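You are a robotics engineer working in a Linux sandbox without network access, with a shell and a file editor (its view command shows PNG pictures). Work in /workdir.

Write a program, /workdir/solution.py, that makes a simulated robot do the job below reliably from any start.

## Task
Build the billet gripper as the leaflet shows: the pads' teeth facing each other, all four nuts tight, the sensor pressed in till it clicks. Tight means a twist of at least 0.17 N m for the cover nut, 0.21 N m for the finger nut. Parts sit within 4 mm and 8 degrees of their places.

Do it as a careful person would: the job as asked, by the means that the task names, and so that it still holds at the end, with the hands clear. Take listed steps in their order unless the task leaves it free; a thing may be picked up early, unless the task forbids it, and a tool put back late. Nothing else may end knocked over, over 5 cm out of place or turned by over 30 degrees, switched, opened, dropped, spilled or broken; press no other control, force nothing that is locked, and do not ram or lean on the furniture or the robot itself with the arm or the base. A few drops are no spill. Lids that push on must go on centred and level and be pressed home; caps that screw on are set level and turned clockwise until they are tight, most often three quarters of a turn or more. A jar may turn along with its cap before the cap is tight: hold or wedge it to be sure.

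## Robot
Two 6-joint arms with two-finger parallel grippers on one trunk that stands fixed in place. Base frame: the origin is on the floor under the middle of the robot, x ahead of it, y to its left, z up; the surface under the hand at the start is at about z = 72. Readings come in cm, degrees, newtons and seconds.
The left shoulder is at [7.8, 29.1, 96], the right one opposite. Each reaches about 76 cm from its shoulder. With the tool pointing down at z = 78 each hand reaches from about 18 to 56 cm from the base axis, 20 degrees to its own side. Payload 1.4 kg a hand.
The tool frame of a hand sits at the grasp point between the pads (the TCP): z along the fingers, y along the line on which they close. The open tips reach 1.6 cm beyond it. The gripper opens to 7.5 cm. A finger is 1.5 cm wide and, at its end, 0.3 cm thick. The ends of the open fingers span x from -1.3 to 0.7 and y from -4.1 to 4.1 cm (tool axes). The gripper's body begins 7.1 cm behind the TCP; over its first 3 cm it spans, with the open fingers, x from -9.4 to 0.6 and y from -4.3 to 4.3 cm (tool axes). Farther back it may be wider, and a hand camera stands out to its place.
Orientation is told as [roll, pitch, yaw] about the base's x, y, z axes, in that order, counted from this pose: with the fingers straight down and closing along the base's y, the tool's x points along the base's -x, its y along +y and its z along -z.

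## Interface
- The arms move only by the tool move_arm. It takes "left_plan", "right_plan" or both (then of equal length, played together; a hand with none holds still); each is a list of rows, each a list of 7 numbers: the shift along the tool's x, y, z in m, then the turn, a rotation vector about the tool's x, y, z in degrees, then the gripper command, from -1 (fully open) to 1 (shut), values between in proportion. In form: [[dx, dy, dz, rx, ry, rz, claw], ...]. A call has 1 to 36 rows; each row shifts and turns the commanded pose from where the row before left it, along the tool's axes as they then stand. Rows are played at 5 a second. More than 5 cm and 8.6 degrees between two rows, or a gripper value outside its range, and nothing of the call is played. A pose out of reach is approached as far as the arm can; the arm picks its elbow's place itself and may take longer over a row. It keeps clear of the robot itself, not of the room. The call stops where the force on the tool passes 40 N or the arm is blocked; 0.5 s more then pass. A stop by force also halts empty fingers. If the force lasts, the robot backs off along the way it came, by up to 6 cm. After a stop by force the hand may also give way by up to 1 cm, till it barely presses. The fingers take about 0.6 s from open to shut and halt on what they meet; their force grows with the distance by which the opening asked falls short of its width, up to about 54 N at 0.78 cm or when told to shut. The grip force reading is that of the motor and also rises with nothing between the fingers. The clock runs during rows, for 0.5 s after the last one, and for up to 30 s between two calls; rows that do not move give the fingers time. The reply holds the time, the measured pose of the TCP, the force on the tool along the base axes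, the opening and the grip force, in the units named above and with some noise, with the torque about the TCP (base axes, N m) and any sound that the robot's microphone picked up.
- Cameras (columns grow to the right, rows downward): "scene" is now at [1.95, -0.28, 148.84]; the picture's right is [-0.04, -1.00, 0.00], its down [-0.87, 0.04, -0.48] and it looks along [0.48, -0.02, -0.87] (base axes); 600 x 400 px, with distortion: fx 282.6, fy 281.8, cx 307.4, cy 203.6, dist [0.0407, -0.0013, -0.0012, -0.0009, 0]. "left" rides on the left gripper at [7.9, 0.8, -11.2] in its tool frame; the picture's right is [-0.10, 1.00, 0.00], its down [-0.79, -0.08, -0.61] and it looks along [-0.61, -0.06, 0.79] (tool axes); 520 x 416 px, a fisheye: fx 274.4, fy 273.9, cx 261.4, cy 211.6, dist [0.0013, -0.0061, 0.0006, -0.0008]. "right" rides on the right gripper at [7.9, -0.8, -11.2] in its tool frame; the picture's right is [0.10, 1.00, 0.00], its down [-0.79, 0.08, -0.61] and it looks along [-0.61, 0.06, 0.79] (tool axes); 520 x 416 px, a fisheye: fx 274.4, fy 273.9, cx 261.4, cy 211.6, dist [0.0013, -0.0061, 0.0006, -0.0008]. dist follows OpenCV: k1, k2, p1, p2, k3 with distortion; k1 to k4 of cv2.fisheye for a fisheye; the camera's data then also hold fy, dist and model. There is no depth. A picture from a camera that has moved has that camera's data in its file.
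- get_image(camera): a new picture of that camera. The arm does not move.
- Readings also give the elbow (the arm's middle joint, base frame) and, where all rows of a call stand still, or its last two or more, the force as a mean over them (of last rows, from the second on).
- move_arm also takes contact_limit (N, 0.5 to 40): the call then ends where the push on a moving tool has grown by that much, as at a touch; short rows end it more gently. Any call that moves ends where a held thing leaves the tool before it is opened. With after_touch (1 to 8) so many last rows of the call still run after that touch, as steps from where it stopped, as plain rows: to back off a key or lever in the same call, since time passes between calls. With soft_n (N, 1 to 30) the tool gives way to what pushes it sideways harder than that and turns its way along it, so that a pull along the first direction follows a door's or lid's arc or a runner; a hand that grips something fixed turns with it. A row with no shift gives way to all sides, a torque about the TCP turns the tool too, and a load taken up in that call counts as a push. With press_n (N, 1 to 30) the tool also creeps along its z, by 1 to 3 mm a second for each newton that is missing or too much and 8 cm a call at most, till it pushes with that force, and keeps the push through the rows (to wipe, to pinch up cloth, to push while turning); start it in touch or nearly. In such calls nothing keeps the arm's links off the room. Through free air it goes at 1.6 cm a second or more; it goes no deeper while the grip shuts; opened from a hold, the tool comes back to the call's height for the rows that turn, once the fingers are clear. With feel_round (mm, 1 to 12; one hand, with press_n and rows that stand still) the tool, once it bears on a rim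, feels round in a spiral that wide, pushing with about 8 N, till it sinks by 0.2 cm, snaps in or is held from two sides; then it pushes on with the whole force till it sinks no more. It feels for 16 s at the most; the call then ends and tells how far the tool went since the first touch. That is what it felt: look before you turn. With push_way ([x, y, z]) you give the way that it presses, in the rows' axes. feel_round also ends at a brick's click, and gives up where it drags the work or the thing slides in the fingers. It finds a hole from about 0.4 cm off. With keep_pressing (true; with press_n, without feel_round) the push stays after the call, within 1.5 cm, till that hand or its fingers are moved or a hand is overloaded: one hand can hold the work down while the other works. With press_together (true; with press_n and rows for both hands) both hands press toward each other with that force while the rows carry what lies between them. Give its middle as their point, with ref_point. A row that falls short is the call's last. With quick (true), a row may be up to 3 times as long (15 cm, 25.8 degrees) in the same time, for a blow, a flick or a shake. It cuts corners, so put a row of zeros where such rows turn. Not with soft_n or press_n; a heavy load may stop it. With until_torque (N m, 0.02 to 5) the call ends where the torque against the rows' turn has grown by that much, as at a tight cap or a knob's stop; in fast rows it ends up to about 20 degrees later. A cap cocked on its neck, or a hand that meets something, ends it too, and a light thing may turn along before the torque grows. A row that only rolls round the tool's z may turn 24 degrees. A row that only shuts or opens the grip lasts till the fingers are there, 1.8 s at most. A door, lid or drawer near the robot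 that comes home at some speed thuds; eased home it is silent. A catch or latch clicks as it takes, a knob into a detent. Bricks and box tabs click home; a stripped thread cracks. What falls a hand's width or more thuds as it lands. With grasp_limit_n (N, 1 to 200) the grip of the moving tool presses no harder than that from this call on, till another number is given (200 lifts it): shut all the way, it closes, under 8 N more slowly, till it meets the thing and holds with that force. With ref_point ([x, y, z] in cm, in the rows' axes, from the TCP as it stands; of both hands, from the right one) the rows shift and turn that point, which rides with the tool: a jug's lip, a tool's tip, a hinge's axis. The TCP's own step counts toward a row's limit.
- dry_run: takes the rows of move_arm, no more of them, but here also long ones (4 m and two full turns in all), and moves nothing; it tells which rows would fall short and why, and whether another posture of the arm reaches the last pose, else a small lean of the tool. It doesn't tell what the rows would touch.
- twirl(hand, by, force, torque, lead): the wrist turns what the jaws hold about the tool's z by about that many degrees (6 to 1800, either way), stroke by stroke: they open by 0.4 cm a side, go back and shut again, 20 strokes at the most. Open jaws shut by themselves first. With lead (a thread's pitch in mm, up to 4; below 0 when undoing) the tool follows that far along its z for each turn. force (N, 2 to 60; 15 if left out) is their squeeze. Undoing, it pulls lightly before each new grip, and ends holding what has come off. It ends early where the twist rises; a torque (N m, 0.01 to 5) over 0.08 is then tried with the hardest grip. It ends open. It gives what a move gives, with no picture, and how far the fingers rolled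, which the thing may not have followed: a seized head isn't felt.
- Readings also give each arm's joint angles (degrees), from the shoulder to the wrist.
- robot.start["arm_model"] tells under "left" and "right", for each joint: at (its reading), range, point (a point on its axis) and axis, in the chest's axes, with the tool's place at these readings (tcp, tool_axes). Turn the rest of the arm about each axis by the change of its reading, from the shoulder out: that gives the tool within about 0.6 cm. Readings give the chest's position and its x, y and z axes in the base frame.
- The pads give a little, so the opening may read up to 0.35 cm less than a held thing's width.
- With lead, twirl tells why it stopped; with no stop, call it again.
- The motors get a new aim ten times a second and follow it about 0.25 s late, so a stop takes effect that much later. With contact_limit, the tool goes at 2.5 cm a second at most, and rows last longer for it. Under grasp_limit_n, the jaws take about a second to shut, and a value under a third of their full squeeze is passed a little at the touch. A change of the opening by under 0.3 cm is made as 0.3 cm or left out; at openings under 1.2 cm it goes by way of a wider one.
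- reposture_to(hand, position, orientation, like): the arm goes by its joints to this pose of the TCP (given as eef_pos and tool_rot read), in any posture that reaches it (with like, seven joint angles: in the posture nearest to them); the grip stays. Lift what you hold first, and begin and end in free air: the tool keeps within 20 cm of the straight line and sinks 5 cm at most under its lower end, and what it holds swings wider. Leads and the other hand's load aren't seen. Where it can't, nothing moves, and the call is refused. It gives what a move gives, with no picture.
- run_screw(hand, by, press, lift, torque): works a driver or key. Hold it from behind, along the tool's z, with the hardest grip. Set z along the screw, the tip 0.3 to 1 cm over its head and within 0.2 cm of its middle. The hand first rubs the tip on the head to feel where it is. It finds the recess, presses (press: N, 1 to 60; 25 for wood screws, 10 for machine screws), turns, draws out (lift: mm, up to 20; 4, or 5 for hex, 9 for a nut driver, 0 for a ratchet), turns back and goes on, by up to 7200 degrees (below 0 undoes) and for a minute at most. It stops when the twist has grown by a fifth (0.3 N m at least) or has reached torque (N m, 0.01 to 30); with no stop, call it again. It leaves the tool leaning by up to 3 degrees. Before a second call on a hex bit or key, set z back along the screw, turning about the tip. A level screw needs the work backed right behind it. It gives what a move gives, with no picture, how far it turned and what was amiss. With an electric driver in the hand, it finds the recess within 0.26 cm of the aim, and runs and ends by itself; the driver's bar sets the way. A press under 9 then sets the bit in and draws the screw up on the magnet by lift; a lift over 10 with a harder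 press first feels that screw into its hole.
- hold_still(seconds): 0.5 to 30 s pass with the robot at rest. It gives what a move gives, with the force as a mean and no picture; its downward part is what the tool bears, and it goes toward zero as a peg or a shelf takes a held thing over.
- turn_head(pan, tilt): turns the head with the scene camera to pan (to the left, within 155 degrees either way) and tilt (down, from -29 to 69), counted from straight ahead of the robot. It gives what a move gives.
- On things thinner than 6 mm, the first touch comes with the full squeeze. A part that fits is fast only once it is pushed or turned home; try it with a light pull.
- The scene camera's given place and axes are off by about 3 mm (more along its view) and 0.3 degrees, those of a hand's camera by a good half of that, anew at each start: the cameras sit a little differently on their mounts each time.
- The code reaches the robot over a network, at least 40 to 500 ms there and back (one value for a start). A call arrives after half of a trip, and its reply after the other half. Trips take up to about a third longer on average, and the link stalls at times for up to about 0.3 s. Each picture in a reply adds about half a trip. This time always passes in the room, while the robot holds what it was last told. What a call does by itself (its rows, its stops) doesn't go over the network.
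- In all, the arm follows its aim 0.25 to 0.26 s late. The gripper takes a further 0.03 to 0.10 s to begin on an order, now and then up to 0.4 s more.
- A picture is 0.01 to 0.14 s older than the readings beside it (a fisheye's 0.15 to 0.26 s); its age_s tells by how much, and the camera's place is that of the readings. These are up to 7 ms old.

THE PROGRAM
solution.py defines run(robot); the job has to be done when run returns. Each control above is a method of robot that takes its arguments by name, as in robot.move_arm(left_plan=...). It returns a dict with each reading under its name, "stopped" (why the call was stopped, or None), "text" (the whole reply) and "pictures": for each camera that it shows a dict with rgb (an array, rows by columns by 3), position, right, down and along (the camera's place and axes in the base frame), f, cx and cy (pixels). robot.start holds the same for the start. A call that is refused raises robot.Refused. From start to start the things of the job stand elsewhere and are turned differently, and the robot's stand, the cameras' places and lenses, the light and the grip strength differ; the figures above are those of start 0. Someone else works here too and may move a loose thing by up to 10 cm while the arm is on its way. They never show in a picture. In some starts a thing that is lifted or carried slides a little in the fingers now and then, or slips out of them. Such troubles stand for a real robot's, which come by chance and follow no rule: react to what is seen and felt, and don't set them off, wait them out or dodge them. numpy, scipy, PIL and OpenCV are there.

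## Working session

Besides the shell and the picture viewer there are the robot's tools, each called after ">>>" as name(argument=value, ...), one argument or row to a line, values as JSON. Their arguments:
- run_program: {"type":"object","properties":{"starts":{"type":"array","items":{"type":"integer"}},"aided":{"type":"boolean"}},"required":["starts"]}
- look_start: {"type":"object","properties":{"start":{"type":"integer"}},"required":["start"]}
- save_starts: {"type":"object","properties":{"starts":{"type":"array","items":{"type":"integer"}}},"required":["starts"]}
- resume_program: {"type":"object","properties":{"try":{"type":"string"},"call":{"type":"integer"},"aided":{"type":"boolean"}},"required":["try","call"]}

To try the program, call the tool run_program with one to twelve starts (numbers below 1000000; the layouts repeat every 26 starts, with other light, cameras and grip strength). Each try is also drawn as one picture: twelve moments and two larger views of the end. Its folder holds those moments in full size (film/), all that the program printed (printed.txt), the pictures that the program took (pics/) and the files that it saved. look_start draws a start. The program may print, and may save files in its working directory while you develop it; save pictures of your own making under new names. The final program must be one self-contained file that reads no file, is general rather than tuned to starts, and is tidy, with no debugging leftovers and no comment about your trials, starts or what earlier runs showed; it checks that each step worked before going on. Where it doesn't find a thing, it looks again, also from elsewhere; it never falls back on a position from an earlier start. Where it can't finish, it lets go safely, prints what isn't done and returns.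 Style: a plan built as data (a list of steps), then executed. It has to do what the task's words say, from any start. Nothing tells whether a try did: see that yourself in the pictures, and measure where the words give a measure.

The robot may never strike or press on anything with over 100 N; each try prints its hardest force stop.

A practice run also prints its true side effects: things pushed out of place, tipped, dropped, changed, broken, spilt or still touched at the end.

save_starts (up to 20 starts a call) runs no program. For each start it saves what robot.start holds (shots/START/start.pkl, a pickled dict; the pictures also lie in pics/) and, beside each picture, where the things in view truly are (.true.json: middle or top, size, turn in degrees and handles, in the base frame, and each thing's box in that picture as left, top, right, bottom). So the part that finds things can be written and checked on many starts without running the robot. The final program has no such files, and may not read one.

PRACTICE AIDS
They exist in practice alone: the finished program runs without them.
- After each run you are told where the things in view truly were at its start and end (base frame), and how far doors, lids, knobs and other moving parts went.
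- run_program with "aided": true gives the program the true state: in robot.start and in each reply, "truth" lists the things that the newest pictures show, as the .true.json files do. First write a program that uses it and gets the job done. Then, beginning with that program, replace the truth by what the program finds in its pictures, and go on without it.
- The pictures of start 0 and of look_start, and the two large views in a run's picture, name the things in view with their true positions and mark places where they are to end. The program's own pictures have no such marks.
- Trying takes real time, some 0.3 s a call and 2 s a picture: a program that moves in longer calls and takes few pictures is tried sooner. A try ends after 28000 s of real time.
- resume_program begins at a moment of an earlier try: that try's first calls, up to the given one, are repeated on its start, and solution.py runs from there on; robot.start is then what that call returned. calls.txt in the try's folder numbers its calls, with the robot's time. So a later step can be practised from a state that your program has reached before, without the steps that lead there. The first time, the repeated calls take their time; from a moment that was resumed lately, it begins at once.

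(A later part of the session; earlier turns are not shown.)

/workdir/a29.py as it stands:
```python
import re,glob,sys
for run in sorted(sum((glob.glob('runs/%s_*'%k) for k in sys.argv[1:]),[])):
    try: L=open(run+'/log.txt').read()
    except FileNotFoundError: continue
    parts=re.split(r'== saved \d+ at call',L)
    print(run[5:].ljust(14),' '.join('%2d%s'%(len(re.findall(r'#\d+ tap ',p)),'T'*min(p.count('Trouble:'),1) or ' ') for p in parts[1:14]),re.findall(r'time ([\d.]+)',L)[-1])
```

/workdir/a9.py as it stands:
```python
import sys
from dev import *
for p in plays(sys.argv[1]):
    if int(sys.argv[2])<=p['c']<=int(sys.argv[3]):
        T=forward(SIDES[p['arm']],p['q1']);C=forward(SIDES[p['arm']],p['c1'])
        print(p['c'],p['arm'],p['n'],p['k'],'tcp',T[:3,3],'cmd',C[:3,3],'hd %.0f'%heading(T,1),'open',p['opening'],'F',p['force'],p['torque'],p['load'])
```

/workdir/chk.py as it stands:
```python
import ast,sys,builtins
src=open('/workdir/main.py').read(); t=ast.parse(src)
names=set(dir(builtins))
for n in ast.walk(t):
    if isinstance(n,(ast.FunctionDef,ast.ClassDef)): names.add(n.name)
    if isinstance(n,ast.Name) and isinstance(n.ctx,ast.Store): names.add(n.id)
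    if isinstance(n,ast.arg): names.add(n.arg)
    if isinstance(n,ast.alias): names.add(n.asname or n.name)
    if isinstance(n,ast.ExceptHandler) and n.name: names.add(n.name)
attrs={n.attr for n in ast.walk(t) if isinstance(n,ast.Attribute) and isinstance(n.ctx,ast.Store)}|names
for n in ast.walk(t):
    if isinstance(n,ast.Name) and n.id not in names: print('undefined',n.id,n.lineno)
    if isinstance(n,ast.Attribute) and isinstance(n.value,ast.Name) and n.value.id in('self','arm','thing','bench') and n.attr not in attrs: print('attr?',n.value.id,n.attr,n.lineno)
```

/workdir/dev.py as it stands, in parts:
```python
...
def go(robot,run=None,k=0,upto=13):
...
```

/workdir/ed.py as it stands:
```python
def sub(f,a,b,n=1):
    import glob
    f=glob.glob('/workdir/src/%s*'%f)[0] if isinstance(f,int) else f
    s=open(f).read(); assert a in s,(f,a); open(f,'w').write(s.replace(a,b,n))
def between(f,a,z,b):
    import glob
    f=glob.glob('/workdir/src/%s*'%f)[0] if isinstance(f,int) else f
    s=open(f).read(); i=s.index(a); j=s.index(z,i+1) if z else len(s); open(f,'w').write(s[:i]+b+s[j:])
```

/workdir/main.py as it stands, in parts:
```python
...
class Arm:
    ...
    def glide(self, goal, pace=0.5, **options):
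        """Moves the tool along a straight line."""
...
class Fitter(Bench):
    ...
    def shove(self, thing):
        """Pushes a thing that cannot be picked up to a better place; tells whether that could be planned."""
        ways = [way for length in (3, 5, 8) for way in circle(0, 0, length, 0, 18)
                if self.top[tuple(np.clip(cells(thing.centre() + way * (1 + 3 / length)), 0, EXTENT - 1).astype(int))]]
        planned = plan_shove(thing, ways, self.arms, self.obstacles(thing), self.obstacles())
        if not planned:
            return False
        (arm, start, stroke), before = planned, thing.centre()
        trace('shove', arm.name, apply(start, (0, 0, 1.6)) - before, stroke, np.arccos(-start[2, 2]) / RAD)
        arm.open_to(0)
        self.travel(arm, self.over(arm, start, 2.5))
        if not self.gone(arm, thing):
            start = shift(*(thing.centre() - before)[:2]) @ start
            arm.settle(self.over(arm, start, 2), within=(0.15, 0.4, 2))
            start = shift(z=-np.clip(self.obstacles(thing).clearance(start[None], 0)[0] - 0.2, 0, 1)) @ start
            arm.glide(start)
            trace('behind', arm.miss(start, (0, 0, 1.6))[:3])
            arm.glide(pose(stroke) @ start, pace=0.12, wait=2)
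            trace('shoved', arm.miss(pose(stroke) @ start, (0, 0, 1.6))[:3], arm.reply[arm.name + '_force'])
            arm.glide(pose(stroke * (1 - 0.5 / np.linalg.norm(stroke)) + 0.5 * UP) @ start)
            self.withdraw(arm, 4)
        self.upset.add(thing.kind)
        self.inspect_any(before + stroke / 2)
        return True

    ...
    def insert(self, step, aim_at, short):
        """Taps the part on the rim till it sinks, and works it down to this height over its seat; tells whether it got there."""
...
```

```bash
cd /workdir && cat devsol.py; sed -n '/^def go/,$p' dev.py | head -70; cat build.sh
```

```text
import sys; sys.path.insert(0,"/workdir")
from dev import *
def run(robot): full(robot)
def go(robot,run=None,k=0,upto=13):
    robot=spy(robot); QUIET.update(KINDS)
    if run is None: return main.run(robot)
    b=load(run,str(k))
    if k==0: persist(b,lambda:b.clear_for(STEPS))
    for i in range(k,upto):
        persist(b,lambda:STEPS[i].action(b,STEPS[i])); trace('done',b,i+1)
    if upto==13: b.finish()
    return b

NM={'wedge piston':PISTON,'cover plate':COVER,'jaw slider':SLIDER,'gripper finger':FINGER,'toothed pad':PAD,'cover nut':COVER_NUT,'finger nut':FINGER_NUT,'jaw sensor':SENSOR}
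def verdict():
    r=SPY[0]; r.get_image(camera='scene'); T=r.truth or []
    c=[t for t in T if t['name']=='cover plate']
    if not c: return 'no cover seen'
    h=min((shift(*c[0]['centre'][:2],72)@turn('z',a) for a in (0,-45,45)),key=lambda h:abs((heading(h)+90-c[0]['yaw']+90)%180-90)); out=[]
    for s in STEPS:
        p=apply(h@place_in_housing(s),s.kind.middle); o=[np.array(t['centre'])-p for t in T if NM.get(t['name']) is s.kind]
        d=min(o,key=np.linalg.norm) if o else None
        if d is None or np.linalg.norm(d)>.22: out.append('%s %s'%(s.name,'unseen' if d is None else d.round(1)))
    return '; '.join(out)
def full(robot,*a,**k):
    import resource
    keep=sys.stdout; sys.stdout=open('log.txt','w',buffering=1)
    try: go(robot,*a,**k); v=verdict()
    except Exception: traceback.print_exc(file=sys.stdout); v='CRASH '+traceback.format_exc()[-300:]
    sys.stdout.close(); sys.stdout=keep
    L=[l.strip()[:110] for l in open('log.txt') if l.startswith(('Trouble','Not done','The hands'))]
    print('\n'.join(L[:8])); print('OFF:',v,'| cpu %.0f real %.0f MB %.0f'%(time.process_time(),time.time()-T0,resource.getrusage(0).ru_maxrss/1e3))

def tumble(b,thing,k):
    """practice only: lays a thing in rest k"""
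    kind=thing.kind
    def plan(fav=None):
        ob=b.obstacles(thing); options=grasps(kind,[kind.rests[kind.attitude(thing.pose)],kind.rests[k]]); after=[g._replace(tool=g.held,span=g.grip.width) for g in options]; best=None
        sites=b.free_spots(thing,[kind.rests[k]],3,5)[0]
        for a in b.arms:
            s=site_costs(kind,[thing.pose],a,options,ob,2.5); e=site_costs(kind,sites,a,after,ob,3.0); tot=s[0]+e[0]-.7*(a is fav)
            i,g=np.unravel_index(tot.argmin(),tot.shape)
            if np.isfinite(tot[i,g]) and (best is None or tot[i,g]<best.cost):
                A=thing.pose@s[1][0,g]; B=sites[i]@e[1][i,g]
                best=Carry(tot[i,g],a,options[g],Stop(A,A@options[g].tool,s[2][0,g]),Stop(B,B@after[g].tool,e[2][i,g]),False)
        return best
    for _ in range(3):
        c=plan()
        if not c: print('no plan to tumble',kind.name,k); return False
        c=b.take(thing,c,plan)
        if c: b.set_down(c.arm,c.target); return True
        thing=min(b.loose(kind),key=lambda t:np.linalg.norm(t.centre()-thing.centre()))
def shots(b,thing,tag):
    """practice only: close pictures for offline work"""
    point=thing.centre(); arm=min(b.arms,key=lambda a:np.linalg.norm(shoulder(a.side)-point)); out=[]
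    tools,costs=(np.concatenate(p) for p in zip(*(b.viewpoints(arm,point,d) for d in (21,26)))); rays=(tools@arm.mount)[:,:3,3]-point; seen=[]
    for _ in range(3):
        nov=np.min([np.linalg.norm(rays-r,axis=1) for r in seen]+[np.full(len(rays),12)],0); k=np.argmax(nov-costs-8*ramp(rays[:,2]/np.linalg.norm(rays,axis=1),.8,.2)); seen.append(rays[k])
        arm.claw=-1.; b.travel(arm,tools[k]); p,_=b.look(arm); b.screen(p,loose=False); cam=b.camera(p); p.arm=None; p.screens=[(None,*s[1:]) for s in p.screens]
        tr=min((t for t in SPY[0].truth if NM.get(t['name']) is thing.kind),key=lambda t:np.linalg.norm(np.array(t['centre'])-point))
        out.append(dict(p=p,cam=cam,kind=thing.kind.name,pose=thing.pose.copy(),truth=tr,table=b.table()))
    print('SHOT',tag,thing.kind.name,thing.kind.attitude(thing.pose),point,tr['centre'],tr['yaw'],tr['tilt'])
    pickle.dump(out,open('shot_%s.pkl'%tag,'wb'))
cat /workdir/src/[0-9]*.py > /workdir/main.py
python /workdir/chk.py
```

```bash
cd /workdir && cat > solution.py <<'E'
import sys; sys.path.insert(0,"/workdir")
from dev import *
def run(robot):
    go(robot,'074_start61',7,8)
E
```

```text
(no output)
```

>>> resume_program(
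  try="074_start61",
  call=669,
  aided=true,
)

```text
start 61: the program ran to its end; ended at 1558 s after 136 calls; force stops 0; side effects: none; picture: runs/075_start61/film.png
truly, at the start (base frame, cm): wedge piston middle [46.3, 12.5, 75.4], turned -45.0 degrees; cover plate middle [50.4, 42.4, 72.5], turned 39.0 degrees; jaw slider middle [67.0, 10.4, 74.8], turned -88.0 degrees; gripper finger middle [65.9, 37.6, 72.8], turned 170.0 degrees; toothed pad middle [40.6, -12.5, 72.8], turned 139.0 degrees; jaw slider middle [67.2, -2.3, 74.8], turned -53.0 degrees; gripper finger middle [43.9, 22.7, 72.8], turned 33.0 degrees; toothed pad middle [36.6, -0.6, 72.8], turned -25.0 degrees; cover nut middle [37.4, -26.8, 72.7], turned -143.0 degrees; finger nut middle [45.6, -3.6, 72.7], turned 130.0 degrees; cover nut middle [40.5, 9.0, 72.7], turned -101.0 degrees; finger nut middle [58.4, -22.6, 72.7], turned 84.0 degrees; jaw sensor middle [50.6, -20.2, 72.8], turned 29.0 degrees; short billet middle [44.8, -52.5, 73.6], turned -87.0 degrees; short billet middle [44.8, -61.0, 73.6], turned -94.0 degrees; short billet middle [57.8, -52.5, 73.6], turned 88.0 degrees
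truly, at the end (base frame, cm): wedge piston middle [55.8, 4.0, 78.2], turned -50.0 degrees; cover plate middle [55.7, 4.1, 79.1], turned -90.0 degrees; jaw slider middle [55.8, 0.2, 79.4], turned -90.0 degrees; gripper finger middle [51.8, 0.2, 80.3], turned -90.0 degrees; toothed pad middle [40.6, -12.5, 72.8], turned 139.0 degrees; jaw slider middle [55.8, 8.0, 79.4], turned -89.0 degrees; gripper finger middle [51.8, 8.0, 80.3], turned -89.0 degrees; toothed pad middle [36.6, -0.6, 72.8], turned -25.0 degrees; cover nut middle [55.8, -4.6, 80.3], turned -126.0 degrees; finger nut middle [45.6, -3.6, 72.7], turned 130.0 degrees; cover nut middle [55.8, 12.6, 80.3], turned -81.0 degrees; finger nut middle [58.4, -22.6, 72.7], turned 84.0 degrees; jaw sensor middle [59.0, -12.5, 72.8], turned 18.0 degrees; leaflet middle [83.2, -3.7, 85.3], turned -92.0 degrees
 0.14 -0.01  0.56 -0.4   0.19]
#708 closed 2.74 2.78
#710 hold 0.61 [44.91 41.6 ]
#712 hover [-0.07  0.22  3.74  0.33 -0.19  0.44]
  #713 r sees finger(held) q0.42 n285 blur 0.8 surprise 3.2
  #713 r sees finger(held) q0.72 n256 blur 6.8 surprise 5.0
#713 watch [True] [  0.12   0.25   3.66   0.58 -11.51   0.62]
   #714 dry_run: ['every row is in reach']
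   #715 dry_run: ['every row is in reach']
#718 watch [True, True] [  0.21   0.23   3.65   0.54 -11.77   0.23]
#718 hold 0.7 [  6.63 -90.  ]
Trouble: the finger sits badly in the hand.
== saved t718 at call 718 time 1388.9 real 480
   #722 dry_run: ['every row is in reach']
   #723 dry_run: ['every row is in reach']
   #724 dry_run: ['every row is in reach']
  #732 r sees finger(held) q0.63 n255 blur 0.6 surprise 4.1
#742 support True [ 0.01  0.1  -0.09] [0.13 0.13 0.09]
#746 carry finger right 1.23 final Grip(point=(0, 3.96, 0.95), across=90, width=2.78, cost=0, skew=0, short=0, endwise=False) 35.02 35.13
#753 pick miss [-0.04  0.04  0.06  0.21  0.16  0.05]
#754 closed 2.74 2.78
#756 hold 0.52 [45.28 42.02]
   #757 move_arm: ['stopped in row 9 (right hand): the held thing left the tool; the commanded pose is now the measured one']
Trouble: the right hand was stopped on its way: stopped in row 9 (right hand): the held thing left the tool; the commanded pose is now the measured one.
== saved t759 at call 759 time 1475.4 real 519
#768 support True [ 0.02  0.05 -0.09] [0.13 0.13 0.09]
#772 carry finger right 1.23 final Grip(point=(0, 3.96, 0.95), across=90, width=2.78, cost=0, skew=0, short=0, endwise=False) 35.02 35.16
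#777 pick miss [-0.05 -0.02 -0.   -0.3  -0.14 -0.01]
#778 closed 2.74 2.78
#780 hold 0.55 [45.11 41.82]
#781 hover [-0.1  -0.03  3.69  0.04  0.73  0.04]
#782 watch [True] [-0.05 -0.1   3.7   0.    0.72 -0.05]
   #783 dry_run: ['every row is in reach']
   #784 dry_run: ['every row is in reach']
#787 watch [True, True] [-0.06 -0.07  3.66 -0.2   0.7  -0.07]
#787 hold 0.56 [45.34 42.06]
   #788 dry_run: ['every row is in reach']
  #790 r sees finger(held) q0.49 n263 blur 0.7 surprise 2.3
#791 watch [True, True] [-0.05 -0.11  3.09 -0.06 -2.01  0.18]
#794 poise [0.1  0.12]
#799 tap [0. 0.] [ 0.03 -0.04 -0.18] [ 0.03  0.02 -0.14] [-0.12 -0.09  1.85 -0.42 -0.08 -0.14]
#800 down [-0.03 -0.04  0.21 -0.56  0.13 -0.22]
#801 down [ 0.07  0.05  0.11 -0.19 -0.26  0.18]
== saved 8 at call 805 time 1557.2 real 564
   TRUE gripper finger [51.8, 0.2, 80.3] -90.0 7
   TRUE gripper finger [51.8, 8.0, 80.3] -89.0 6
```

```bash
cd /workdir && cp devsol.py solution.py && rm -rf src_076 && cp -r src src_076
```

```text
(no output)
```

>>> run_program(
  starts=[80,81,82,83,84,85,86,87,88,89],
  aided=true,
)

```text
start 80: the program ran to its end; ended at 2097 s after 1187 calls; force stops 0; side effects: none; picture: runs/076_start80/film.png
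truly, at the start (base frame, cm): wedge piston middle [60.2, 24.7, 75.4], turned -122.0 degrees; cover plate middle [39.0, 44.0, 72.5], turned 175.0 degrees; jaw slider middle [61.2, -0.6, 74.8], turned 127.0 degrees; gripper finger middle [36.5, 26.5, 72.8], turned 140.0 degrees; toothed pad middle [51.2, -8.0, 72.8], turned -100.0 degrees; jaw slider middle [38.3, -25.3, 74.8], turned 48.0 degrees; gripper finger middle [56.8, 37.0, 72.8], turned 106.0 degrees; toothed pad middle [58.5, -28.3, 72.8], turned -116.0 degrees; cover nut middle [62.4, 12.1, 72.7], turned 141.0 degrees; finger nut middle [35.1, -14.8, 72.7], turned 116.0 degrees; cover nut middle [37.7, 17.7, 72.7], turned 149.0 degrees; finger nut middle [40.3, 0.6, 72.7], turned -36.0 degrees; jaw sensor middle [44.0, -14.4, 72.8], turned -147.0 degrees; short billet middle [39.8, -47.5, 73.6], turned -87.0 degrees; short billet middle [39.8, -56.0, 73.6], turned -94.0 degrees; short billet middle [52.8, -47.5, 73.6], turned 88.0 degrees
truly, at the end (base frame, cm): wedge piston middle [50.8, 9.1, 78.2], turned -152.0 degrees; cover plate middle [50.8, 9.0, 79.1], turned 90.0 degrees; gripper finger middle [46.8, 13.0, 80.4], turned -91.0 degrees; toothed pad middle [43.2, 12.7, 80.9], turned -92.0 degrees; jaw slider middle [50.8, 13.0, 79.4], turned 89.0 degrees; gripper finger middle [46.8, 5.0, 80.4], turned -89.0 degrees; toothed pad middle [43.1, 5.4, 80.9], turned 89.0 degrees; cover nut middle [50.8, 0.4, 80.3], turned 164.0 degrees; finger nut middle [50.7, 13.0, 81.9], turned 149.0 degrees; cover nut middle [50.8, 17.6, 80.3], turned -157.0 degrees; finger nut middle [50.7, 5.0, 81.9], turned -48.0 degrees; jaw sensor middle [46.7, 0.8, 78.8], turned 96.0 degrees; short billet middle [39.8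, -56.0, 73.6], turned -94.0 degrees; short billet middle [39.8, -47.5, 73.6], turned -87.0 degrees; short billet middle [52.8, -56.0, 73.6], turned -92.0 degrees; short billet middle [52.8, -47.5, 73.6], turned 88.0 degrees

OFF: right slider [0.  8.  0.1] | cpu 150 real 1347 MB 379

start 81: the program ran to its end; ended at 2384 s after 1285 calls; force stops 0; side effects: none; picture: runs/076_start81/film.png
truly, at the start (base frame, cm): wedge piston middle [45.3, 18.2, 75.4], turned 107.0 degrees; cover plate middle [57.9, 32.5, 72.5], turned -64.0 degrees; jaw slider middle [71.9, -1.2, 74.8], turned 99.0 degrees; gripper finger middle [37.8, 22.4, 72.8], turned -34.0 degrees; toothed pad middle [64.5, -33.0, 72.8], turned -13.0 degrees; jaw slider middle [70.6, -16.5, 74.8], turned 92.0 degrees; gripper finger middle [67.5, 13.3, 72.8], turned 31.0 degrees; toothed pad middle [55.2, -13.2, 72.8], turned 101.0 degrees; cover nut middle [38.1, 2.1, 72.7], turned 152.0 degrees; finger nut middle [34.1, -21.4, 72.7], turned -177.0 degrees; cover nut middle [47.7, -17.5, 72.7], turned -34.0 degrees; finger nut middle [44.6, -26.3, 72.7], turned 42.0 degrees; jaw sensor middle [44.6, -2.0, 72.8], turned -144.0 degrees; short billet middle [44.8, -52.5, 73.6], turned -87.0 degrees; short billet middle [44.8, -61.0, 73.6], turned -94.0 degrees; short billet middle [57.8, -52.5, 73.6], turned 88.0 degrees
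truly, at the end (base frame, cm): wedge piston middle [55.9, 4.0, 78.2], turned 93.0 degrees; cover plate middle [55.8, 4.0, 79.1], turned -90.0 degrees; jaw slider middle [55.8, 7.8, 79.4], turned 89.0 degrees; gripper finger middle [51.8, 7.9, 80.4], turned -91.0 degrees; toothed pad middle [48.1, 0.4, 80.9], turned 90.0 degrees; gripper finger middle [51.8, 0.0, 80.4], turned -90.0 degrees; toothed pad middle [48.1, 7.6, 80.9], turned -92.0 degrees; cover nut middle [55.8, 12.6, 80.3], turned 172.0 degrees; finger nut middle [55.7, 7.8, 81.9], turned -134.0 degrees; cover nut middle [55.8, -4.6, 80.3], turned -28.0 degrees; finger nut middle [55.7, 0.0, 81.9], turned 60.0 degrees; jaw sensor middle [51.7, -4.2, 78.8], turned 104.0 degrees; short billet middle [44.8, -52.5, 73.6], turned -87.0 degrees; short billet middle [44.8, -61.0, 73.6], turned -94.0 degrees; short billet middle [57.8, -52.5, 73.6], turned 88.0 degrees; short billet middle [57.8, -61.0, 73.6], turned -92.0 degrees

OFF: left finger nut [-0.1 -0.2  0.1] | cpu 166 real 1455 MB 381

start 82: the program ran to its end; ended at 2998 s after 1376 calls; force stops 0; side effects: none; picture: runs/076_start82/film.png
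truly, at the start (base frame, cm): wedge piston middle [55.6, 17.0, 75.4], turned 119.0 degrees; cover plate middle [46.5, 26.2, 72.5], turned -169.0 degrees; jaw slider middle [45.8, -26.8, 74.8], turned -134.0 degrees; gripper finger middle [66.8, 14.0, 72.8], turned -170.0 degrees; toothed pad middle [44.3, -10.5, 72.8], turned 154.0 degrees; jaw slider middle [43.1, -47.5, 74.8], turned -37.0 degrees; gripper finger middle [33.8, -9.3, 72.8], turned 7.0 degrees; toothed pad middle [71.8, -29.8, 72.8], turned -163.0 degrees; cover nut middle [39.3, -4.8, 72.7], turned 33.0 degrees; finger nut middle [33.1, -21.4, 72.7], turned -70.0 degrees; cover nut middle [54.3, -25.2, 72.7], turned 147.0 degrees; finger nut middle [67.0, -14.5, 72.7], turned -124.0 degrees; jaw sensor middle [39.0, -29.0, 72.8], turned 84.0 degrees
truly, at the end (base frame, cm): wedge piston middle [55.9, -6.0, 78.2], turned 104.0 degrees; cover plate middle [55.8, -6.0, 79.1], turned -90.0 degrees; jaw slider middle [55.7, -2.1, 79.4], turned -90.0 degrees; gripper finger middle [51.8, -9.9, 80.4], turned -91.0 degrees; toothed pad middle [48.2, -9.5, 80.9], turned 88.0 degrees; jaw slider middle [55.8, -10.0, 79.4], turned -91.0 degrees; gripper finger middle [51.8, -2.1, 80.4], turned -91.0 degrees; toothed pad middle [48.0, -2.4, 80.9], turned -92.0 degrees; cover nut middle [55.8, 2.6, 80.3], turned 38.0 degrees; finger nut middle [55.7, -10.0, 81.9], turned -63.0 degrees; cover nut middle [55.8, -14.6, 80.3], turned 162.0 degrees; finger nut middle [55.7, -2.1, 81.9], turned -117.0 degrees; jaw sensor middle [51.7, -14.2, 78.8], turned 103.0 degrees; short billet middle [44.8, -62.5, 73.6], turned -87.0 degrees; short billet middle [44.8, -71.0, 73.6], turned -94.0 degrees; short billet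 middle [57.8, -62.5, 73.6], turned 88.0 degrees
Trouble: the left hand was stopped: stopped in row 6 (left hand): the held thing left the tool; the commanded 
Trouble: the right hand was stopped on its way: stopped in row 5 (right hand): the held thing left the tool; t
OFF:  | cpu 221 real 1710 MB 394

start 83: the program ran to its end; ended at 2065 s after 1088 calls; force stops 0; side effects: none; picture: runs/076_start83/film.png
truly, at the start (base frame, cm): wedge piston middle [44.1, 23.0, 75.4], turned -108.0 degrees; cover plate middle [58.5, 39.3, 72.5], turned 75.0 degrees; jaw slider middle [39.7, 6.8, 74.8], turned -98.0 degrees; gripper finger middle [45.5, 36.7, 72.8], turned -114.0 degrees; toothed pad middle [42.0, -2.3, 72.8], turned -177.0 degrees; jaw slider middle [70.3, -15.4, 74.8], turned -15.0 degrees; gripper finger middle [35.0, 40.4, 72.8], turned -173.0 degrees; toothed pad middle [41.6, -27.0, 72.8], turned -25.0 degrees; cover nut middle [36.0, 21.4, 72.7], turned -93.0 degrees; finger nut middle [63.2, -4.0, 72.7], turned -171.0 degrees; cover nut middle [47.5, -28.0, 72.7], turned 21.0 degrees; finger nut middle [38.0, -14.9, 72.7], turned -60.0 degrees; jaw sensor middle [45.9, 6.4, 72.8], turned -135.0 degrees; short billet middle [44.8, -42.5, 73.6], turned -87.0 degrees; short billet middle [44.8, -51.0, 73.6], turned -94.0 degrees; short billet middle [57.8, -42.5, 73.6], turned 88.0 degrees
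truly, at the end (base frame, cm): wedge piston middle [55.7, 14.0, 78.2], turned -112.0 degrees; cover plate middle [55.7, 14.1, 79.1], turned -90.0 degrees; jaw slider middle [55.8, 17.9, 79.4], turned -91.0 degrees; gripper finger middle [51.8, 18.0, 80.4], turned -91.0 degrees; toothed pad middle [48.1, 17.6, 80.9], turned -91.0 degrees; jaw slider middle [55.8, 9.9, 79.4], turned 89.0 degrees; gripper finger middle [51.8, 9.9, 80.4], turned -91.0 degrees; toothed pad middle [48.1, 10.4, 80.9], turned 89.0 degrees; cover nut middle [55.8, 22.6, 80.3], turned -68.0 degrees; finger nut middle [55.7, 9.9, 81.9], turned 165.0 degrees; cover nut middle [55.8, 5.4, 80.3], turned 36.0 degrees; finger nut middle [55.7, 17.9, 81.9], turned 4.0 degrees; jaw sensor middle [51.7, 5.8, 78.8], turned 76.0 degrees; short billet middle [44.8, -51.0, 73.6], turned -94.0 degrees; short billet middle [44.8, -42.5, 73.6], turned -87.0 degrees; short billet middle [57.8, -51.0, 73.6], turned -92.0 degrees

OFF: left slider [ 0.1 -0.2  0.1]; right slider [ 0.1 -0.2  0.1]; right finger [ 0.1 -0.2  0. ]; right finger nut [ 0.  -0.2  0.1] | cpu 159 real 1340 MB 396

start 84: the program ran to its end; ended at 2774 s after 1158 calls; force stops 1, the hardest at 40 N; side effects: none; picture: runs/076_start84/film.png
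truly, at the start (base frame, cm): wedge piston middle [29.7, 28.1, 75.4], turned -68.0 degrees; cover plate middle [55.7, 34.0, 72.5], turned 0.0 degrees; jaw slider middle [64.3, 2.8, 74.8], turned 179.0 degrees; gripper finger middle [37.4, 46.5, 72.8], turned -103.0 degrees; toothed pad middle [57.2, -10.6, 72.8], turned 14.0 degrees; jaw slider middle [38.2, -23.3, 74.8], turned 104.0 degrees; gripper finger middle [40.0, 21.6, 72.8], turned 168.0 degrees; toothed pad middle [53.9, -17.3, 72.8], turned 80.0 degrees; cover nut middle [38.8, -13.4, 72.7], turned -64.0 degrees; finger nut middle [29.0, 16.9, 72.7], turned -70.0 degrees; cover nut middle [60.7, -26.9, 72.7], turned 1.0 degrees; finger nut middle [35.4, -5.3, 72.7], turned -33.0 degrees; jaw sensor middle [75.6, -15.6, 72.8], turned -17.0 degrees; short billet middle [39.8, -47.5, 73.6], turned -87.0 degrees; short billet middle [39.8, -56.0, 73.6], turned -94.0 degrees; short billet middle [52.8, -47.5, 73.6], turned 88.0 degrees
truly, at the end (base frame, cm): wedge piston middle [50.8, 9.0, 78.2], turned -58.0 degrees; cover plate middle [50.8, 9.0, 79.1], turned -90.0 degrees; gripper finger middle [46.8, 13.0, 80.4], turned -90.0 degrees; toothed pad middle [43.1, 5.4, 80.9], turned 89.0 degrees; jaw slider middle [50.8, 13.0, 79.4], turned 89.0 degrees; gripper finger middle [46.8, 5.1, 80.4], turned -89.0 degrees; toothed pad middle [43.1, 12.6, 80.9], turned -91.0 degrees; cover nut middle [50.8, 17.6, 80.3], turned 11.0 degrees; finger nut middle [50.7, 5.1, 81.9], turned -31.0 degrees; cover nut middle [50.8, 0.4, 80.3], turned 29.0 degrees; finger nut middle [50.7, 13.0, 81.9], turned 42.0 degrees; jaw sensor middle [46.7, 0.8, 78.8], turned -126.0 degrees; short billet middle [39.8, -56.0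, 73.6], turned -94.0 degrees; short billet middle [39.8, -47.5, 73.6], turned -87.0 degrees; short billet middle [52.8, -56.0, 73.6], turned -92.0 degrees; short billet middle [52.8, -47.5, 73.6], turned 88.0 degrees

OFF: right slider [0.  8.  0.1] | cpu 245 real 1597 MB 386

start 85: the program ran to its end; ended at 2531 s after 1093 calls; force stops 0; side effects: none; picture: runs/076_start85/film.png
truly, at the start (base frame, cm): wedge piston middle [58.7, 17.6, 75.4], turned 70.0 degrees; cover plate middle [66.2, 28.8, 72.5], turned 7.0 degrees; jaw slider middle [28.7, -2.4, 74.8], turned -13.0 degrees; gripper finger middle [32.7, 32.0, 72.8], turned -15.0 degrees; toothed pad middle [64.1, -7.2, 72.8], turned -105.0 degrees; jaw slider middle [37.2, -30.6, 74.8], turned 157.0 degrees; gripper finger middle [39.1, -8.0, 72.8], turned 33.0 degrees; toothed pad middle [59.5, -18.4, 72.8], turned -101.0 degrees; cover nut middle [44.5, -16.7, 72.7], turned 113.0 degrees; finger nut middle [33.4, -37.0, 72.7], turned 146.0 degrees; cover nut middle [51.8, -16.9, 72.7], turned -15.0 degrees; finger nut middle [52.5, -28.8, 72.7], turned -169.0 degrees; jaw sensor middle [37.9, -23.3, 72.8], turned -143.0 degrees; short billet middle [39.8, -57.5, 73.6], turned -87.0 degrees; short billet middle [39.8, -66.0, 73.6], turned -94.0 degrees; short billet middle [52.8, -57.5, 73.6], turned 88.0 degrees
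truly, at the end (base frame, cm): wedge piston middle [50.9, -1.0, 78.2], turned 54.0 degrees; cover plate middle [50.8, -0.9, 79.1], turned -90.0 degrees; jaw slider middle [50.8, 2.9, 79.4], turned 89.0 degrees; gripper finger middle [46.8, 3.0, 80.4], turned -91.0 degrees; toothed pad middle [43.1, -4.6, 80.9], turned 89.0 degrees; jaw slider middle [50.8, -5.1, 79.4], turned 89.0 degrees; gripper finger middle [46.8, -5.0, 80.4], turned -91.0 degrees; toothed pad middle [43.1, 2.7, 80.9], turned -92.0 degrees; cover nut middle [50.8, 7.6, 80.3], turned 131.0 degrees; finger nut middle [50.7, -5.0, 81.9], turned -164.0 degrees; cover nut middle [50.8, -9.6, 80.3], turned 3.0 degrees; finger nut middle [50.7, 2.9, 81.9], turned -142.0 degrees; jaw sensor middle [46.7, -9.2, 78.8], turned 105.0 degrees; short billet middle [39.8, -57.5, 73.6], turned -87.0 degrees; short billet middle [39.8, -66.0, 73.6], turned -94.0 degrees; short billet middle [52.8, -57.5, 73.6], turned 88.0 degrees

OFF: right slider [ 0.  -0.2  0.1]; left finger nut [-0.1 -0.2  0.1] | cpu 147 real 1418 MB 386

start 86: the program ran to its end; ended at 2272 s after 1117 calls; force stops 0; side effects: none; picture: runs/076_start86/film.png
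truly, at the start (base frame, cm): wedge piston middle [44.9, 16.3, 75.4], turned -136.0 degrees; cover plate middle [60.7, 52.6, 72.5], turned -89.0 degrees; jaw slider middle [61.9, -15.4, 74.8], turned 58.0 degrees; gripper finger middle [50.7, 50.2, 72.8], turned 13.0 degrees; toothed pad middle [43.2, 0.3, 72.8], turned -119.0 degrees; jaw slider middle [62.6, -22.0, 74.8], turned -148.0 degrees; gripper finger middle [42.8, 34.2, 72.8], turned -165.0 degrees; toothed pad middle [55.3, -12.4, 72.8], turned 29.0 degrees; cover nut middle [68.2, -1.4, 72.7], turned -164.0 degrees; finger nut middle [36.4, -6.8, 72.7], turned 14.0 degrees; cover nut middle [66.6, 22.7, 72.7], turned 149.0 degrees; finger nut middle [46.3, -14.5, 72.7], turned -152.0 degrees; jaw sensor middle [37.6, -16.9, 72.8], turned 50.0 degrees; short billet middle [44.8, -42.5, 73.6], turned -87.0 degrees; short billet middle [44.8, -51.0, 73.6], turned -94.0 degrees; short billet middle [57.8, -42.5, 73.6], turned 88.0 degrees
truly, at the end (base frame, cm): wedge piston middle [55.9, 13.9, 78.2], turned -131.0 degrees; cover plate middle [55.8, 14.0, 79.1], turned -90.0 degrees; jaw slider middle [55.8, 10.0, 79.4], turned 89.0 degrees; gripper finger middle [51.8, 10.0, 80.4], turned -91.0 degrees; toothed pad middle [48.1, 17.5, 80.9], turned -92.0 degrees; jaw slider middle [55.8, 18.0, 79.4], turned -89.0 degrees; gripper finger middle [51.8, 18.0, 80.4], turned -90.0 degrees; toothed pad middle [48.2, 10.4, 80.9], turned 89.0 degrees; cover nut middle [55.8, 5.4, 80.3], turned -161.0 degrees; finger nut middle [55.7, 18.0, 81.9], turned 59.0 degrees; cover nut middle [55.8, 22.6, 80.3], turned 160.0 degrees; finger nut middle [55.7, 10.0, 81.9], turned -128.0 degrees; jaw sensor middle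 [51.7, 5.8, 78.8], turned 108.0 degrees; short billet middle [44.8, -51.0, 73.6], turned -94.0 degrees; short billet middle [44.8, -42.5, 73.6], turned -87.0 degrees; short billet middle [57.8, -51.0, 73.6], turned -92.0 degrees

OFF:  | cpu 128 real 1327 MB 390

start 87: the program ran to its end; ended at 2940 s after 1392 calls; force stops 0; side effects: none; picture: runs/076_start87/film.png
truly, at the start (base frame, cm): wedge piston middle [46.3, 12.5, 75.4], turned -45.0 degrees; cover plate middle [50.4, 42.4, 72.5], turned 39.0 degrees; jaw slider middle [67.0, 10.4, 74.8], turned -88.0 degrees; gripper finger middle [65.9, 37.6, 72.8], turned 170.0 degrees; toothed pad middle [40.6, -12.5, 72.8], turned 139.0 degrees; jaw slider middle [67.2, -2.3, 74.8], turned -53.0 degrees; gripper finger middle [43.9, 22.7, 72.8], turned 33.0 degrees; toothed pad middle [36.6, -0.6, 72.8], turned -25.0 degrees; cover nut middle [37.4, -26.8, 72.7], turned -143.0 degrees; finger nut middle [45.6, -3.6, 72.7], turned 130.0 degrees; cover nut middle [40.5, 9.0, 72.7], turned -101.0 degrees; finger nut middle [58.4, -22.6, 72.7], turned 84.0 degrees; jaw sensor middle [50.6, -20.2, 72.8], turned 29.0 degrees; short billet middle [44.8, -52.5, 73.6], turned -87.0 degrees; short billet middle [44.8, -61.0, 73.6], turned -94.0 degrees; short billet middle [57.8, -52.5, 73.6], turned 88.0 degrees
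truly, at the end (base frame, cm): wedge piston middle [55.8, 3.9, 78.2], turned -51.0 degrees; cover plate middle [55.9, 4.0, 79.1], turned -90.0 degrees; gripper finger middle [51.8, -0.1, 80.4], turned -90.0 degrees; toothed pad middle [48.1, 0.3, 80.9], turned 90.0 degrees; jaw slider middle [55.8, 7.9, 79.4], turned -90.0 degrees; gripper finger middle [51.9, 7.9, 80.4], turned -91.0 degrees; toothed pad middle [48.1, 7.6, 80.9], turned -92.0 degrees; cover nut middle [55.8, -4.6, 80.3], turned -128.0 degrees; finger nut middle [55.7, 7.9, 81.9], turned 121.0 degrees; cover nut middle [55.8, 12.6, 80.3], turned -77.0 degrees; finger nut middle [55.7, -0.1, 81.9], turned 103.0 degrees; jaw sensor middle [51.7, -4.2, 78.8], turned 103.0 degrees; short billet middle [44.8, -52.5, 73.6], turned -87.0 degrees; short billet middle [44.8, -61.0, 73.6], turned -94.0 degrees; short billet middle [57.8, -52.5, 73.6], turned 88.0 degrees; short billet middle [57.8, -61.0, 73.6], turned -92.0 degrees

OFF: left finger nut [-0.2 -0.1  0.1]; right finger nut [-0.2 -0.1  0.1] | cpu 218 real 1694 MB 396

start 88: the program ran to its end; ended at 2047 s after 1035 calls; force stops 0; side effects: none; picture: runs/076_start88/film.png
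truly, at the start (base frame, cm): wedge piston middle [60.6, -38.4, 75.4], turned 41.0 degrees; cover plate middle [74.1, -22.0, 72.5], turned -20.0 degrees; jaw slider middle [42.2, -60.9, 74.8], turned 66.0 degrees; gripper finger middle [57.6, -6.9, 72.8], turned 87.0 degrees; toothed pad middle [15.9, -49.2, 72.8], turned 105.0 degrees; jaw slider middle [29.4, -50.7, 74.8], turned -46.0 degrees; gripper finger middle [53.7, -20.4, 72.8], turned -122.0 degrees; toothed pad middle [55.4, -50.1, 72.8], turned -52.0 degrees; cover nut middle [37.9, -55.0, 72.7], turned -150.0 degrees; finger nut middle [33.4, -22.6, 72.7], turned 18.0 degrees; cover nut middle [30.8, -34.7, 72.7], turned 82.0 degrees; finger nut middle [6.9, -62.4, 72.7], turned 44.0 degrees; jaw sensor middle [50.5, -54.6, 72.8], turned 53.0 degrees; short billet middle [-1.9, -72.3, 73.6], turned -132.0 degrees; short billet middle [7.3, -81.5, 73.6], turned 43.0 degrees; short billet middle [-7.9, -78.3, 73.6], turned -139.0 degrees
truly, at the end (base frame, cm): wedge piston middle [45.9, -40.2, 78.2], turned 36.0 degrees; cover plate middle [45.9, -40.2, 79.1], turned 45.0 degrees; gripper finger middle [40.1, -40.2, 80.4], turned -136.0 degrees; toothed pad middle [37.9, -37.3, 80.9], turned 43.0 degrees; gripper finger middle [45.8, -34.6, 80.4], turned -136.0 degrees; toothed pad middle [42.9, -32.2, 80.9], turned -137.0 degrees; cover nut middle [51.9, -34.1, 80.3], turned -56.0 degrees; finger nut middle [48.5, -37.4, 81.9], turned 61.0 degrees; cover nut middle [39.7, -46.2, 80.3], turned 135.0 degrees; finger nut middle [42.9, -43.0, 81.9], turned 178.0 degrees; jaw sensor middle [37.1, -43.1, 78.8], turned 59.0 degrees; short billet middle [-1.9, -72.3, 73.6], turned -132.0 degrees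; short billet middle [7.3, -81.5, 73.6], turned 43.0 degrees

OFF: left slider unseen; right slider unseen; left finger nut [-0.2 -0.   0.1] | cpu 151 real 1285 MB 398

start 89: the program ran to its end; ended at 2265 s after 1226 calls; force stops 0; side effects: none; picture: runs/076_start89/film.png
truly, at the start (base frame, cm): wedge piston middle [36.9, -14.4, 75.4], turned -85.0 degrees; cover plate middle [64.2, 20.9, 72.5], turned 34.0 degrees; jaw slider middle [40.1, -21.3, 74.8], turned -37.0 degrees; gripper finger middle [44.1, 32.6, 72.8], turned 129.0 degrees; toothed pad middle [33.0, -1.4, 72.8], turned 18.0 degrees; jaw slider middle [49.7, -29.7, 74.8], turned 136.0 degrees; gripper finger middle [45.9, 18.1, 72.8], turned 129.0 degrees; toothed pad middle [41.6, -48.2, 72.8], turned -134.0 degrees; cover nut middle [40.3, 1.5, 72.7], turned 42.0 degrees; finger nut middle [40.7, -31.1, 72.7], turned -177.0 degrees; cover nut middle [33.9, -26.7, 72.7], turned 84.0 degrees; finger nut middle [58.9, -46.9, 72.7], turned -23.0 degrees; jaw sensor middle [32.6, -35.2, 72.8], turned 156.0 degrees
truly, at the end (base frame, cm): wedge piston middle [50.8, -6.0, 78.2], turned -73.0 degrees; cover plate middle [50.7, -5.9, 79.1], turned -90.0 degrees; jaw slider middle [50.8, -2.0, 79.4], turned -89.0 degrees; gripper finger middle [46.8, -2.0, 80.4], turned -90.0 degrees; toothed pad middle [43.0, -9.6, 80.9], turned 88.0 degrees; jaw slider middle [50.8, -9.9, 79.4], turned 91.0 degrees; gripper finger middle [46.8, -10.0, 80.4], turned -90.0 degrees; toothed pad middle [43.0, -2.4, 80.9], turned -92.0 degrees; cover nut middle [50.8, 2.6, 80.3], turned 55.0 degrees; finger nut middle [50.7, -2.0, 81.9], turned -139.0 degrees; cover nut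 middle [50.8, -14.6, 80.3], turned 147.0 degrees; finger nut middle [50.7, -9.9, 81.9], turned 39.0 degrees; jaw sensor middle [46.7, -14.2, 78.8], turned 105.0 degrees; short billet middle [39.8, -62.5, 73.6], turned -87.0 degrees; short billet middle [39.8, -71.0, 73.6], turned -94.0 degrees; short billet middle [52.8, -62.5, 73.6], turned 88.0 degrees
Trouble: the right hand was stopped on its way: stopped in row 4 (right hand): the held thing left the tool; t
Trouble: the right hand was stopped: stopped in row 7 (right hand): the held thing left the tool; the commande
Trouble: the left hand was stopped on its way: stopped in row 8 (left hand): the held thing left the tool; the
Trouble: the left hand was stopped on its way: stopped in row 5 (left hand): the held thing left the tool; the
OFF:  | cpu 163 real 1448 MB 216
```

```bash
cd /workdir; grep -n "passed its limit" runs/076_start84/log.txt | cut -c1-200; python a29.py 076 2>&1 | cut -c1-260 | tail -30
```

```text
511:   #1068 move_arm: ['stopped in row 4 (right hand): the force on the tool passed its limit at 40 N (the readings are from after the stop); the commanded pose is now the measured one']
076_start80     1   1   1   1   4   4   2   1   3   7   1   1   1  2090.2
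076_start81     1   1   1   1   2   2   1   1   2   2   1   1   1  2377.4
076_start82     1T  2   1   1   2   2   1   1   3   2   1   1   1  2990.0
076_start83     1   1   2   1   2   2   1   1   2   2   1   1   1  2058.9
076_start84     1   1   1   1   2   2   2   1   2   4   1   1   1  2765.1
076_start85     1   1   1   1   2   2   1   1   3   2   1   1   2  2523.0
076_start86     2   1   1   1   2   2   1   1   2   3   1   1   5  2264.7
076_start87     1   5   1   1   2   2   1   2   2   3   3   1   2  2932.9
076_start88     1   1   1   1   2   2   1   1   2   2   1   1  15  2043.6
076_start89     3T  1T  1   1   2T  2   1   1   2   2   2   1T  1  2259.7
```

```bash
cd /workdir && sed -n 490,530p runs/076_start84/log.txt | grep -v dry_run | cut -c1-230; python a9.py 076_start84 1058 1080 | cut -c1-200
```

```text
#1031 grip fitted 0.21 left 10.0
#1043 straighten 2.0 [ 0.01 -0.09  0.02] [-1.1, 1.4, 1.8]
#1044 straighten 2.6 [-0.01 -0.11  0.05] [-3.5, 4.9, 0.4]
#1045 straighten 3.2 [-0.02 -0.23  0.02] [-2.9, 3.6, 0.3]
#1046 straighten 3.8 [-0.01 -0.26  0.04] [-2.2, 4.2, -0.3]
#1047 straighten 4.4 [-0.01 -0.33  0.05] [0.3, 5.0, 1.6]
#1048 straighten 5.0 [-0.   -0.35  0.06] [0.8, 3.0, 2.5]
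#1049 straighten 5.6 [-0.02 -0.39  0.06] [-1.7, 6.9, 2.4]
#1050 straighten 6.2 [-0.01 -0.42  0.06] [-0.4, 5.9, 2.4]
#1051 straighten 6.8 [ 0.   -0.48  0.1 ] [1.5, 5.4, 1.6]
#1056 pad off -0.0
Done: right pad.
== saved 12 at call 1056 time 2466.7 real 1410
   TRUE toothed pad [43.1, 5.4, 80.9] 89.0 1
   TRUE toothed pad [43.1, 12.6, 80.9] -91.0 1
#1062 carry sensor none
#1064 shove right [ 2.04 -1.71 -0.16] [-5.21  4.37  0.  ] 60.0
   #1068 move_arm: ['stopped in row 4 (right hand): the force on the tool passed its limit at 40 N (the readings are from after the stop); the commanded pose is now the measured one']
#1070 behind [ 0.19 -0.14 -0.23]
#1071 shoved [-0.91  0.65 -1.25] [5.9, 0.4, -1.3]
#1077 carry sensor right 21.3 relay Grip(point=(0, 0, 3.3), across=0, width=1.42, cost=4.25, skew=-45, short=None, endwise=False) 54.0 54.0
#1084 pick miss [-0.14 -0.   -0.1   0.58  0.72  0.31]
#1085 closed 1.26 1.42
#1096 carry sensor right 9.1 final Grip(point=(0, 0, 3.3), across=0, width=1.42, cost=0, skew=0, short=0, endwise=False) -28.99 65.0
#1104 pick miss [-0.18  0.03 -0.04  0.58  0.41  0.03]
#1105 closed 1.26 1.42
#1107 hold 1.43 [45.19 48.57]
#1110 hover [-0.01 -0.06  2.96  0.04  0.23 -0.04]
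#1111 watch [True] [ 0.03 -0.11  2.95  0.01  0.43 -0.1 ]
#1116 watch [True, True] [-0.08 -0.14  2.87 -0.1   0.6  -0.06]
#1116 hold 1.43 [44.7  48.07]
#1120 watch [True, True] [-0.06 -0.17  2.19 -0.26  0.52 -0.02]
#1121 poise [0.09 0.09]
#1124 tap [0. 0.] [0.   0.03 0.24] [0.12 0.11 0.06] [-0.08 -0.09  0.99 -0.3   0.65  0.06]
1059 right 2 {'pace': 1.0, 'wait': 3} tcp [ 58.86 -21.81  90.45] cmd [ 59.23 -21.76  91.67] hd 108 open 7.46 F [1.2, 0.2, -1.4] [-0.03, 0.05, -0.03] None
1061 right 3 {'pace': 1.0, 'wait': 3} tcp [ 63.38 -18.14  88.59] cmd [ 63.26 -18.14  87.57] hd 99 open 7.46 F [-0.6, -0.1, 1.8] [0.02, 0.06, 0.03] None
1063 right 4 {'pace': 1.0, 'wait': 3} tcp [ 63.39 -18.04  87.42] cmd [ 63.51 -17.9   87.59] hd 98 open 7.46 F [-0.1, -0.9, -1.1] [-0.04, 0.03, 0.02] None
1065 right 3 {'pace': 1.0, 'wait': 3} tcp [ 76.65 -17.99  75.11] cmd [ 76.33 -18.12  73.9 ] hd 150 open 0.0 F [-1.3, -0.2, 1.6] [0.0, 0.01, -0.04] None
1067 right 1 {'pace': 0.4, 'wait': 1} tcp [ 76.73 -18.22  75.08] cmd [ 76.49 -18.48  73.99] hd 149 open 0.0 F [-1.2, -0.7, 1.3] [0.02, 0.05, 0.03] None
1070 right 4 {} tcp [ 76.65 -18.06  73.25] cmd [ 76.7  -18.08  73.31] hd 150 open 0.0 F [-3.0, -0.2, 1.0] [0.02, 0.01, -0.02] None
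1071 right 15 {'wait': 2} tcp [ 72.45 -14.27  74.21] cmd [ 71.82 -13.51  74.05] hd 148 open 0.0 F [5.9, 0.4, -1.3] [-0.06, -0.01, 0.0] None
1072 right 2 {} tcp [ 72.42 -14.23  74.13] cmd [ 71.69 -14.18  72.49] hd 149 open 0.0 F [-3.8, -1.2, 1.9] [-0.05, -0.04, -0.01] None
1073 right 3 {'wait': 2} tcp [ 72.47 -14.15  77.94] cmd [ 72.46 -14.17  79.  ] hd 149 open 0.0 F [5.5, 0.8, -2.9] [0.02, -0.05, 0.05] None
1074 right 3 {'pace': 1.0, 'wait': 3} tcp [ 61.34 -17.89  86.73] cmd [ 61.56 -18.19  87.9 ] hd 109 open 7.5 F [1.2, 0.5, -0.5] [-0.02, 0.0, 0.06] None
1076 right 4 {'pace': 1.0, 'wait': 3} tcp [ 61.15 -15.7   86.92] cmd [ 61.09 -15.54  86.41] hd 99 open 7.5 F [-4.7, -2.2, -0.5] [-0.02, 0.01, -0.01] None
1078 right 2 {'pace': 1.0, 'wait': 3} tcp [ 72.65 -14.21  75.58] cmd [ 72.15 -14.34  74.11] hd 109 open 6.01 F [0.8, 0.9, 1.3] [-0.01, 0.04, 0.01] None
```

```bash
cd /workdir && cat > e1.py <<'E'
from ed import *
sub(7,"""            arm.glide(start)
""","""            arm.glide(start, pace=0.08)
""")
E
python e1.py && sh build.sh && cp devsol.py solution.py && rm -rf src_077 && cp -r src src_077
```

```text
(no output)
```

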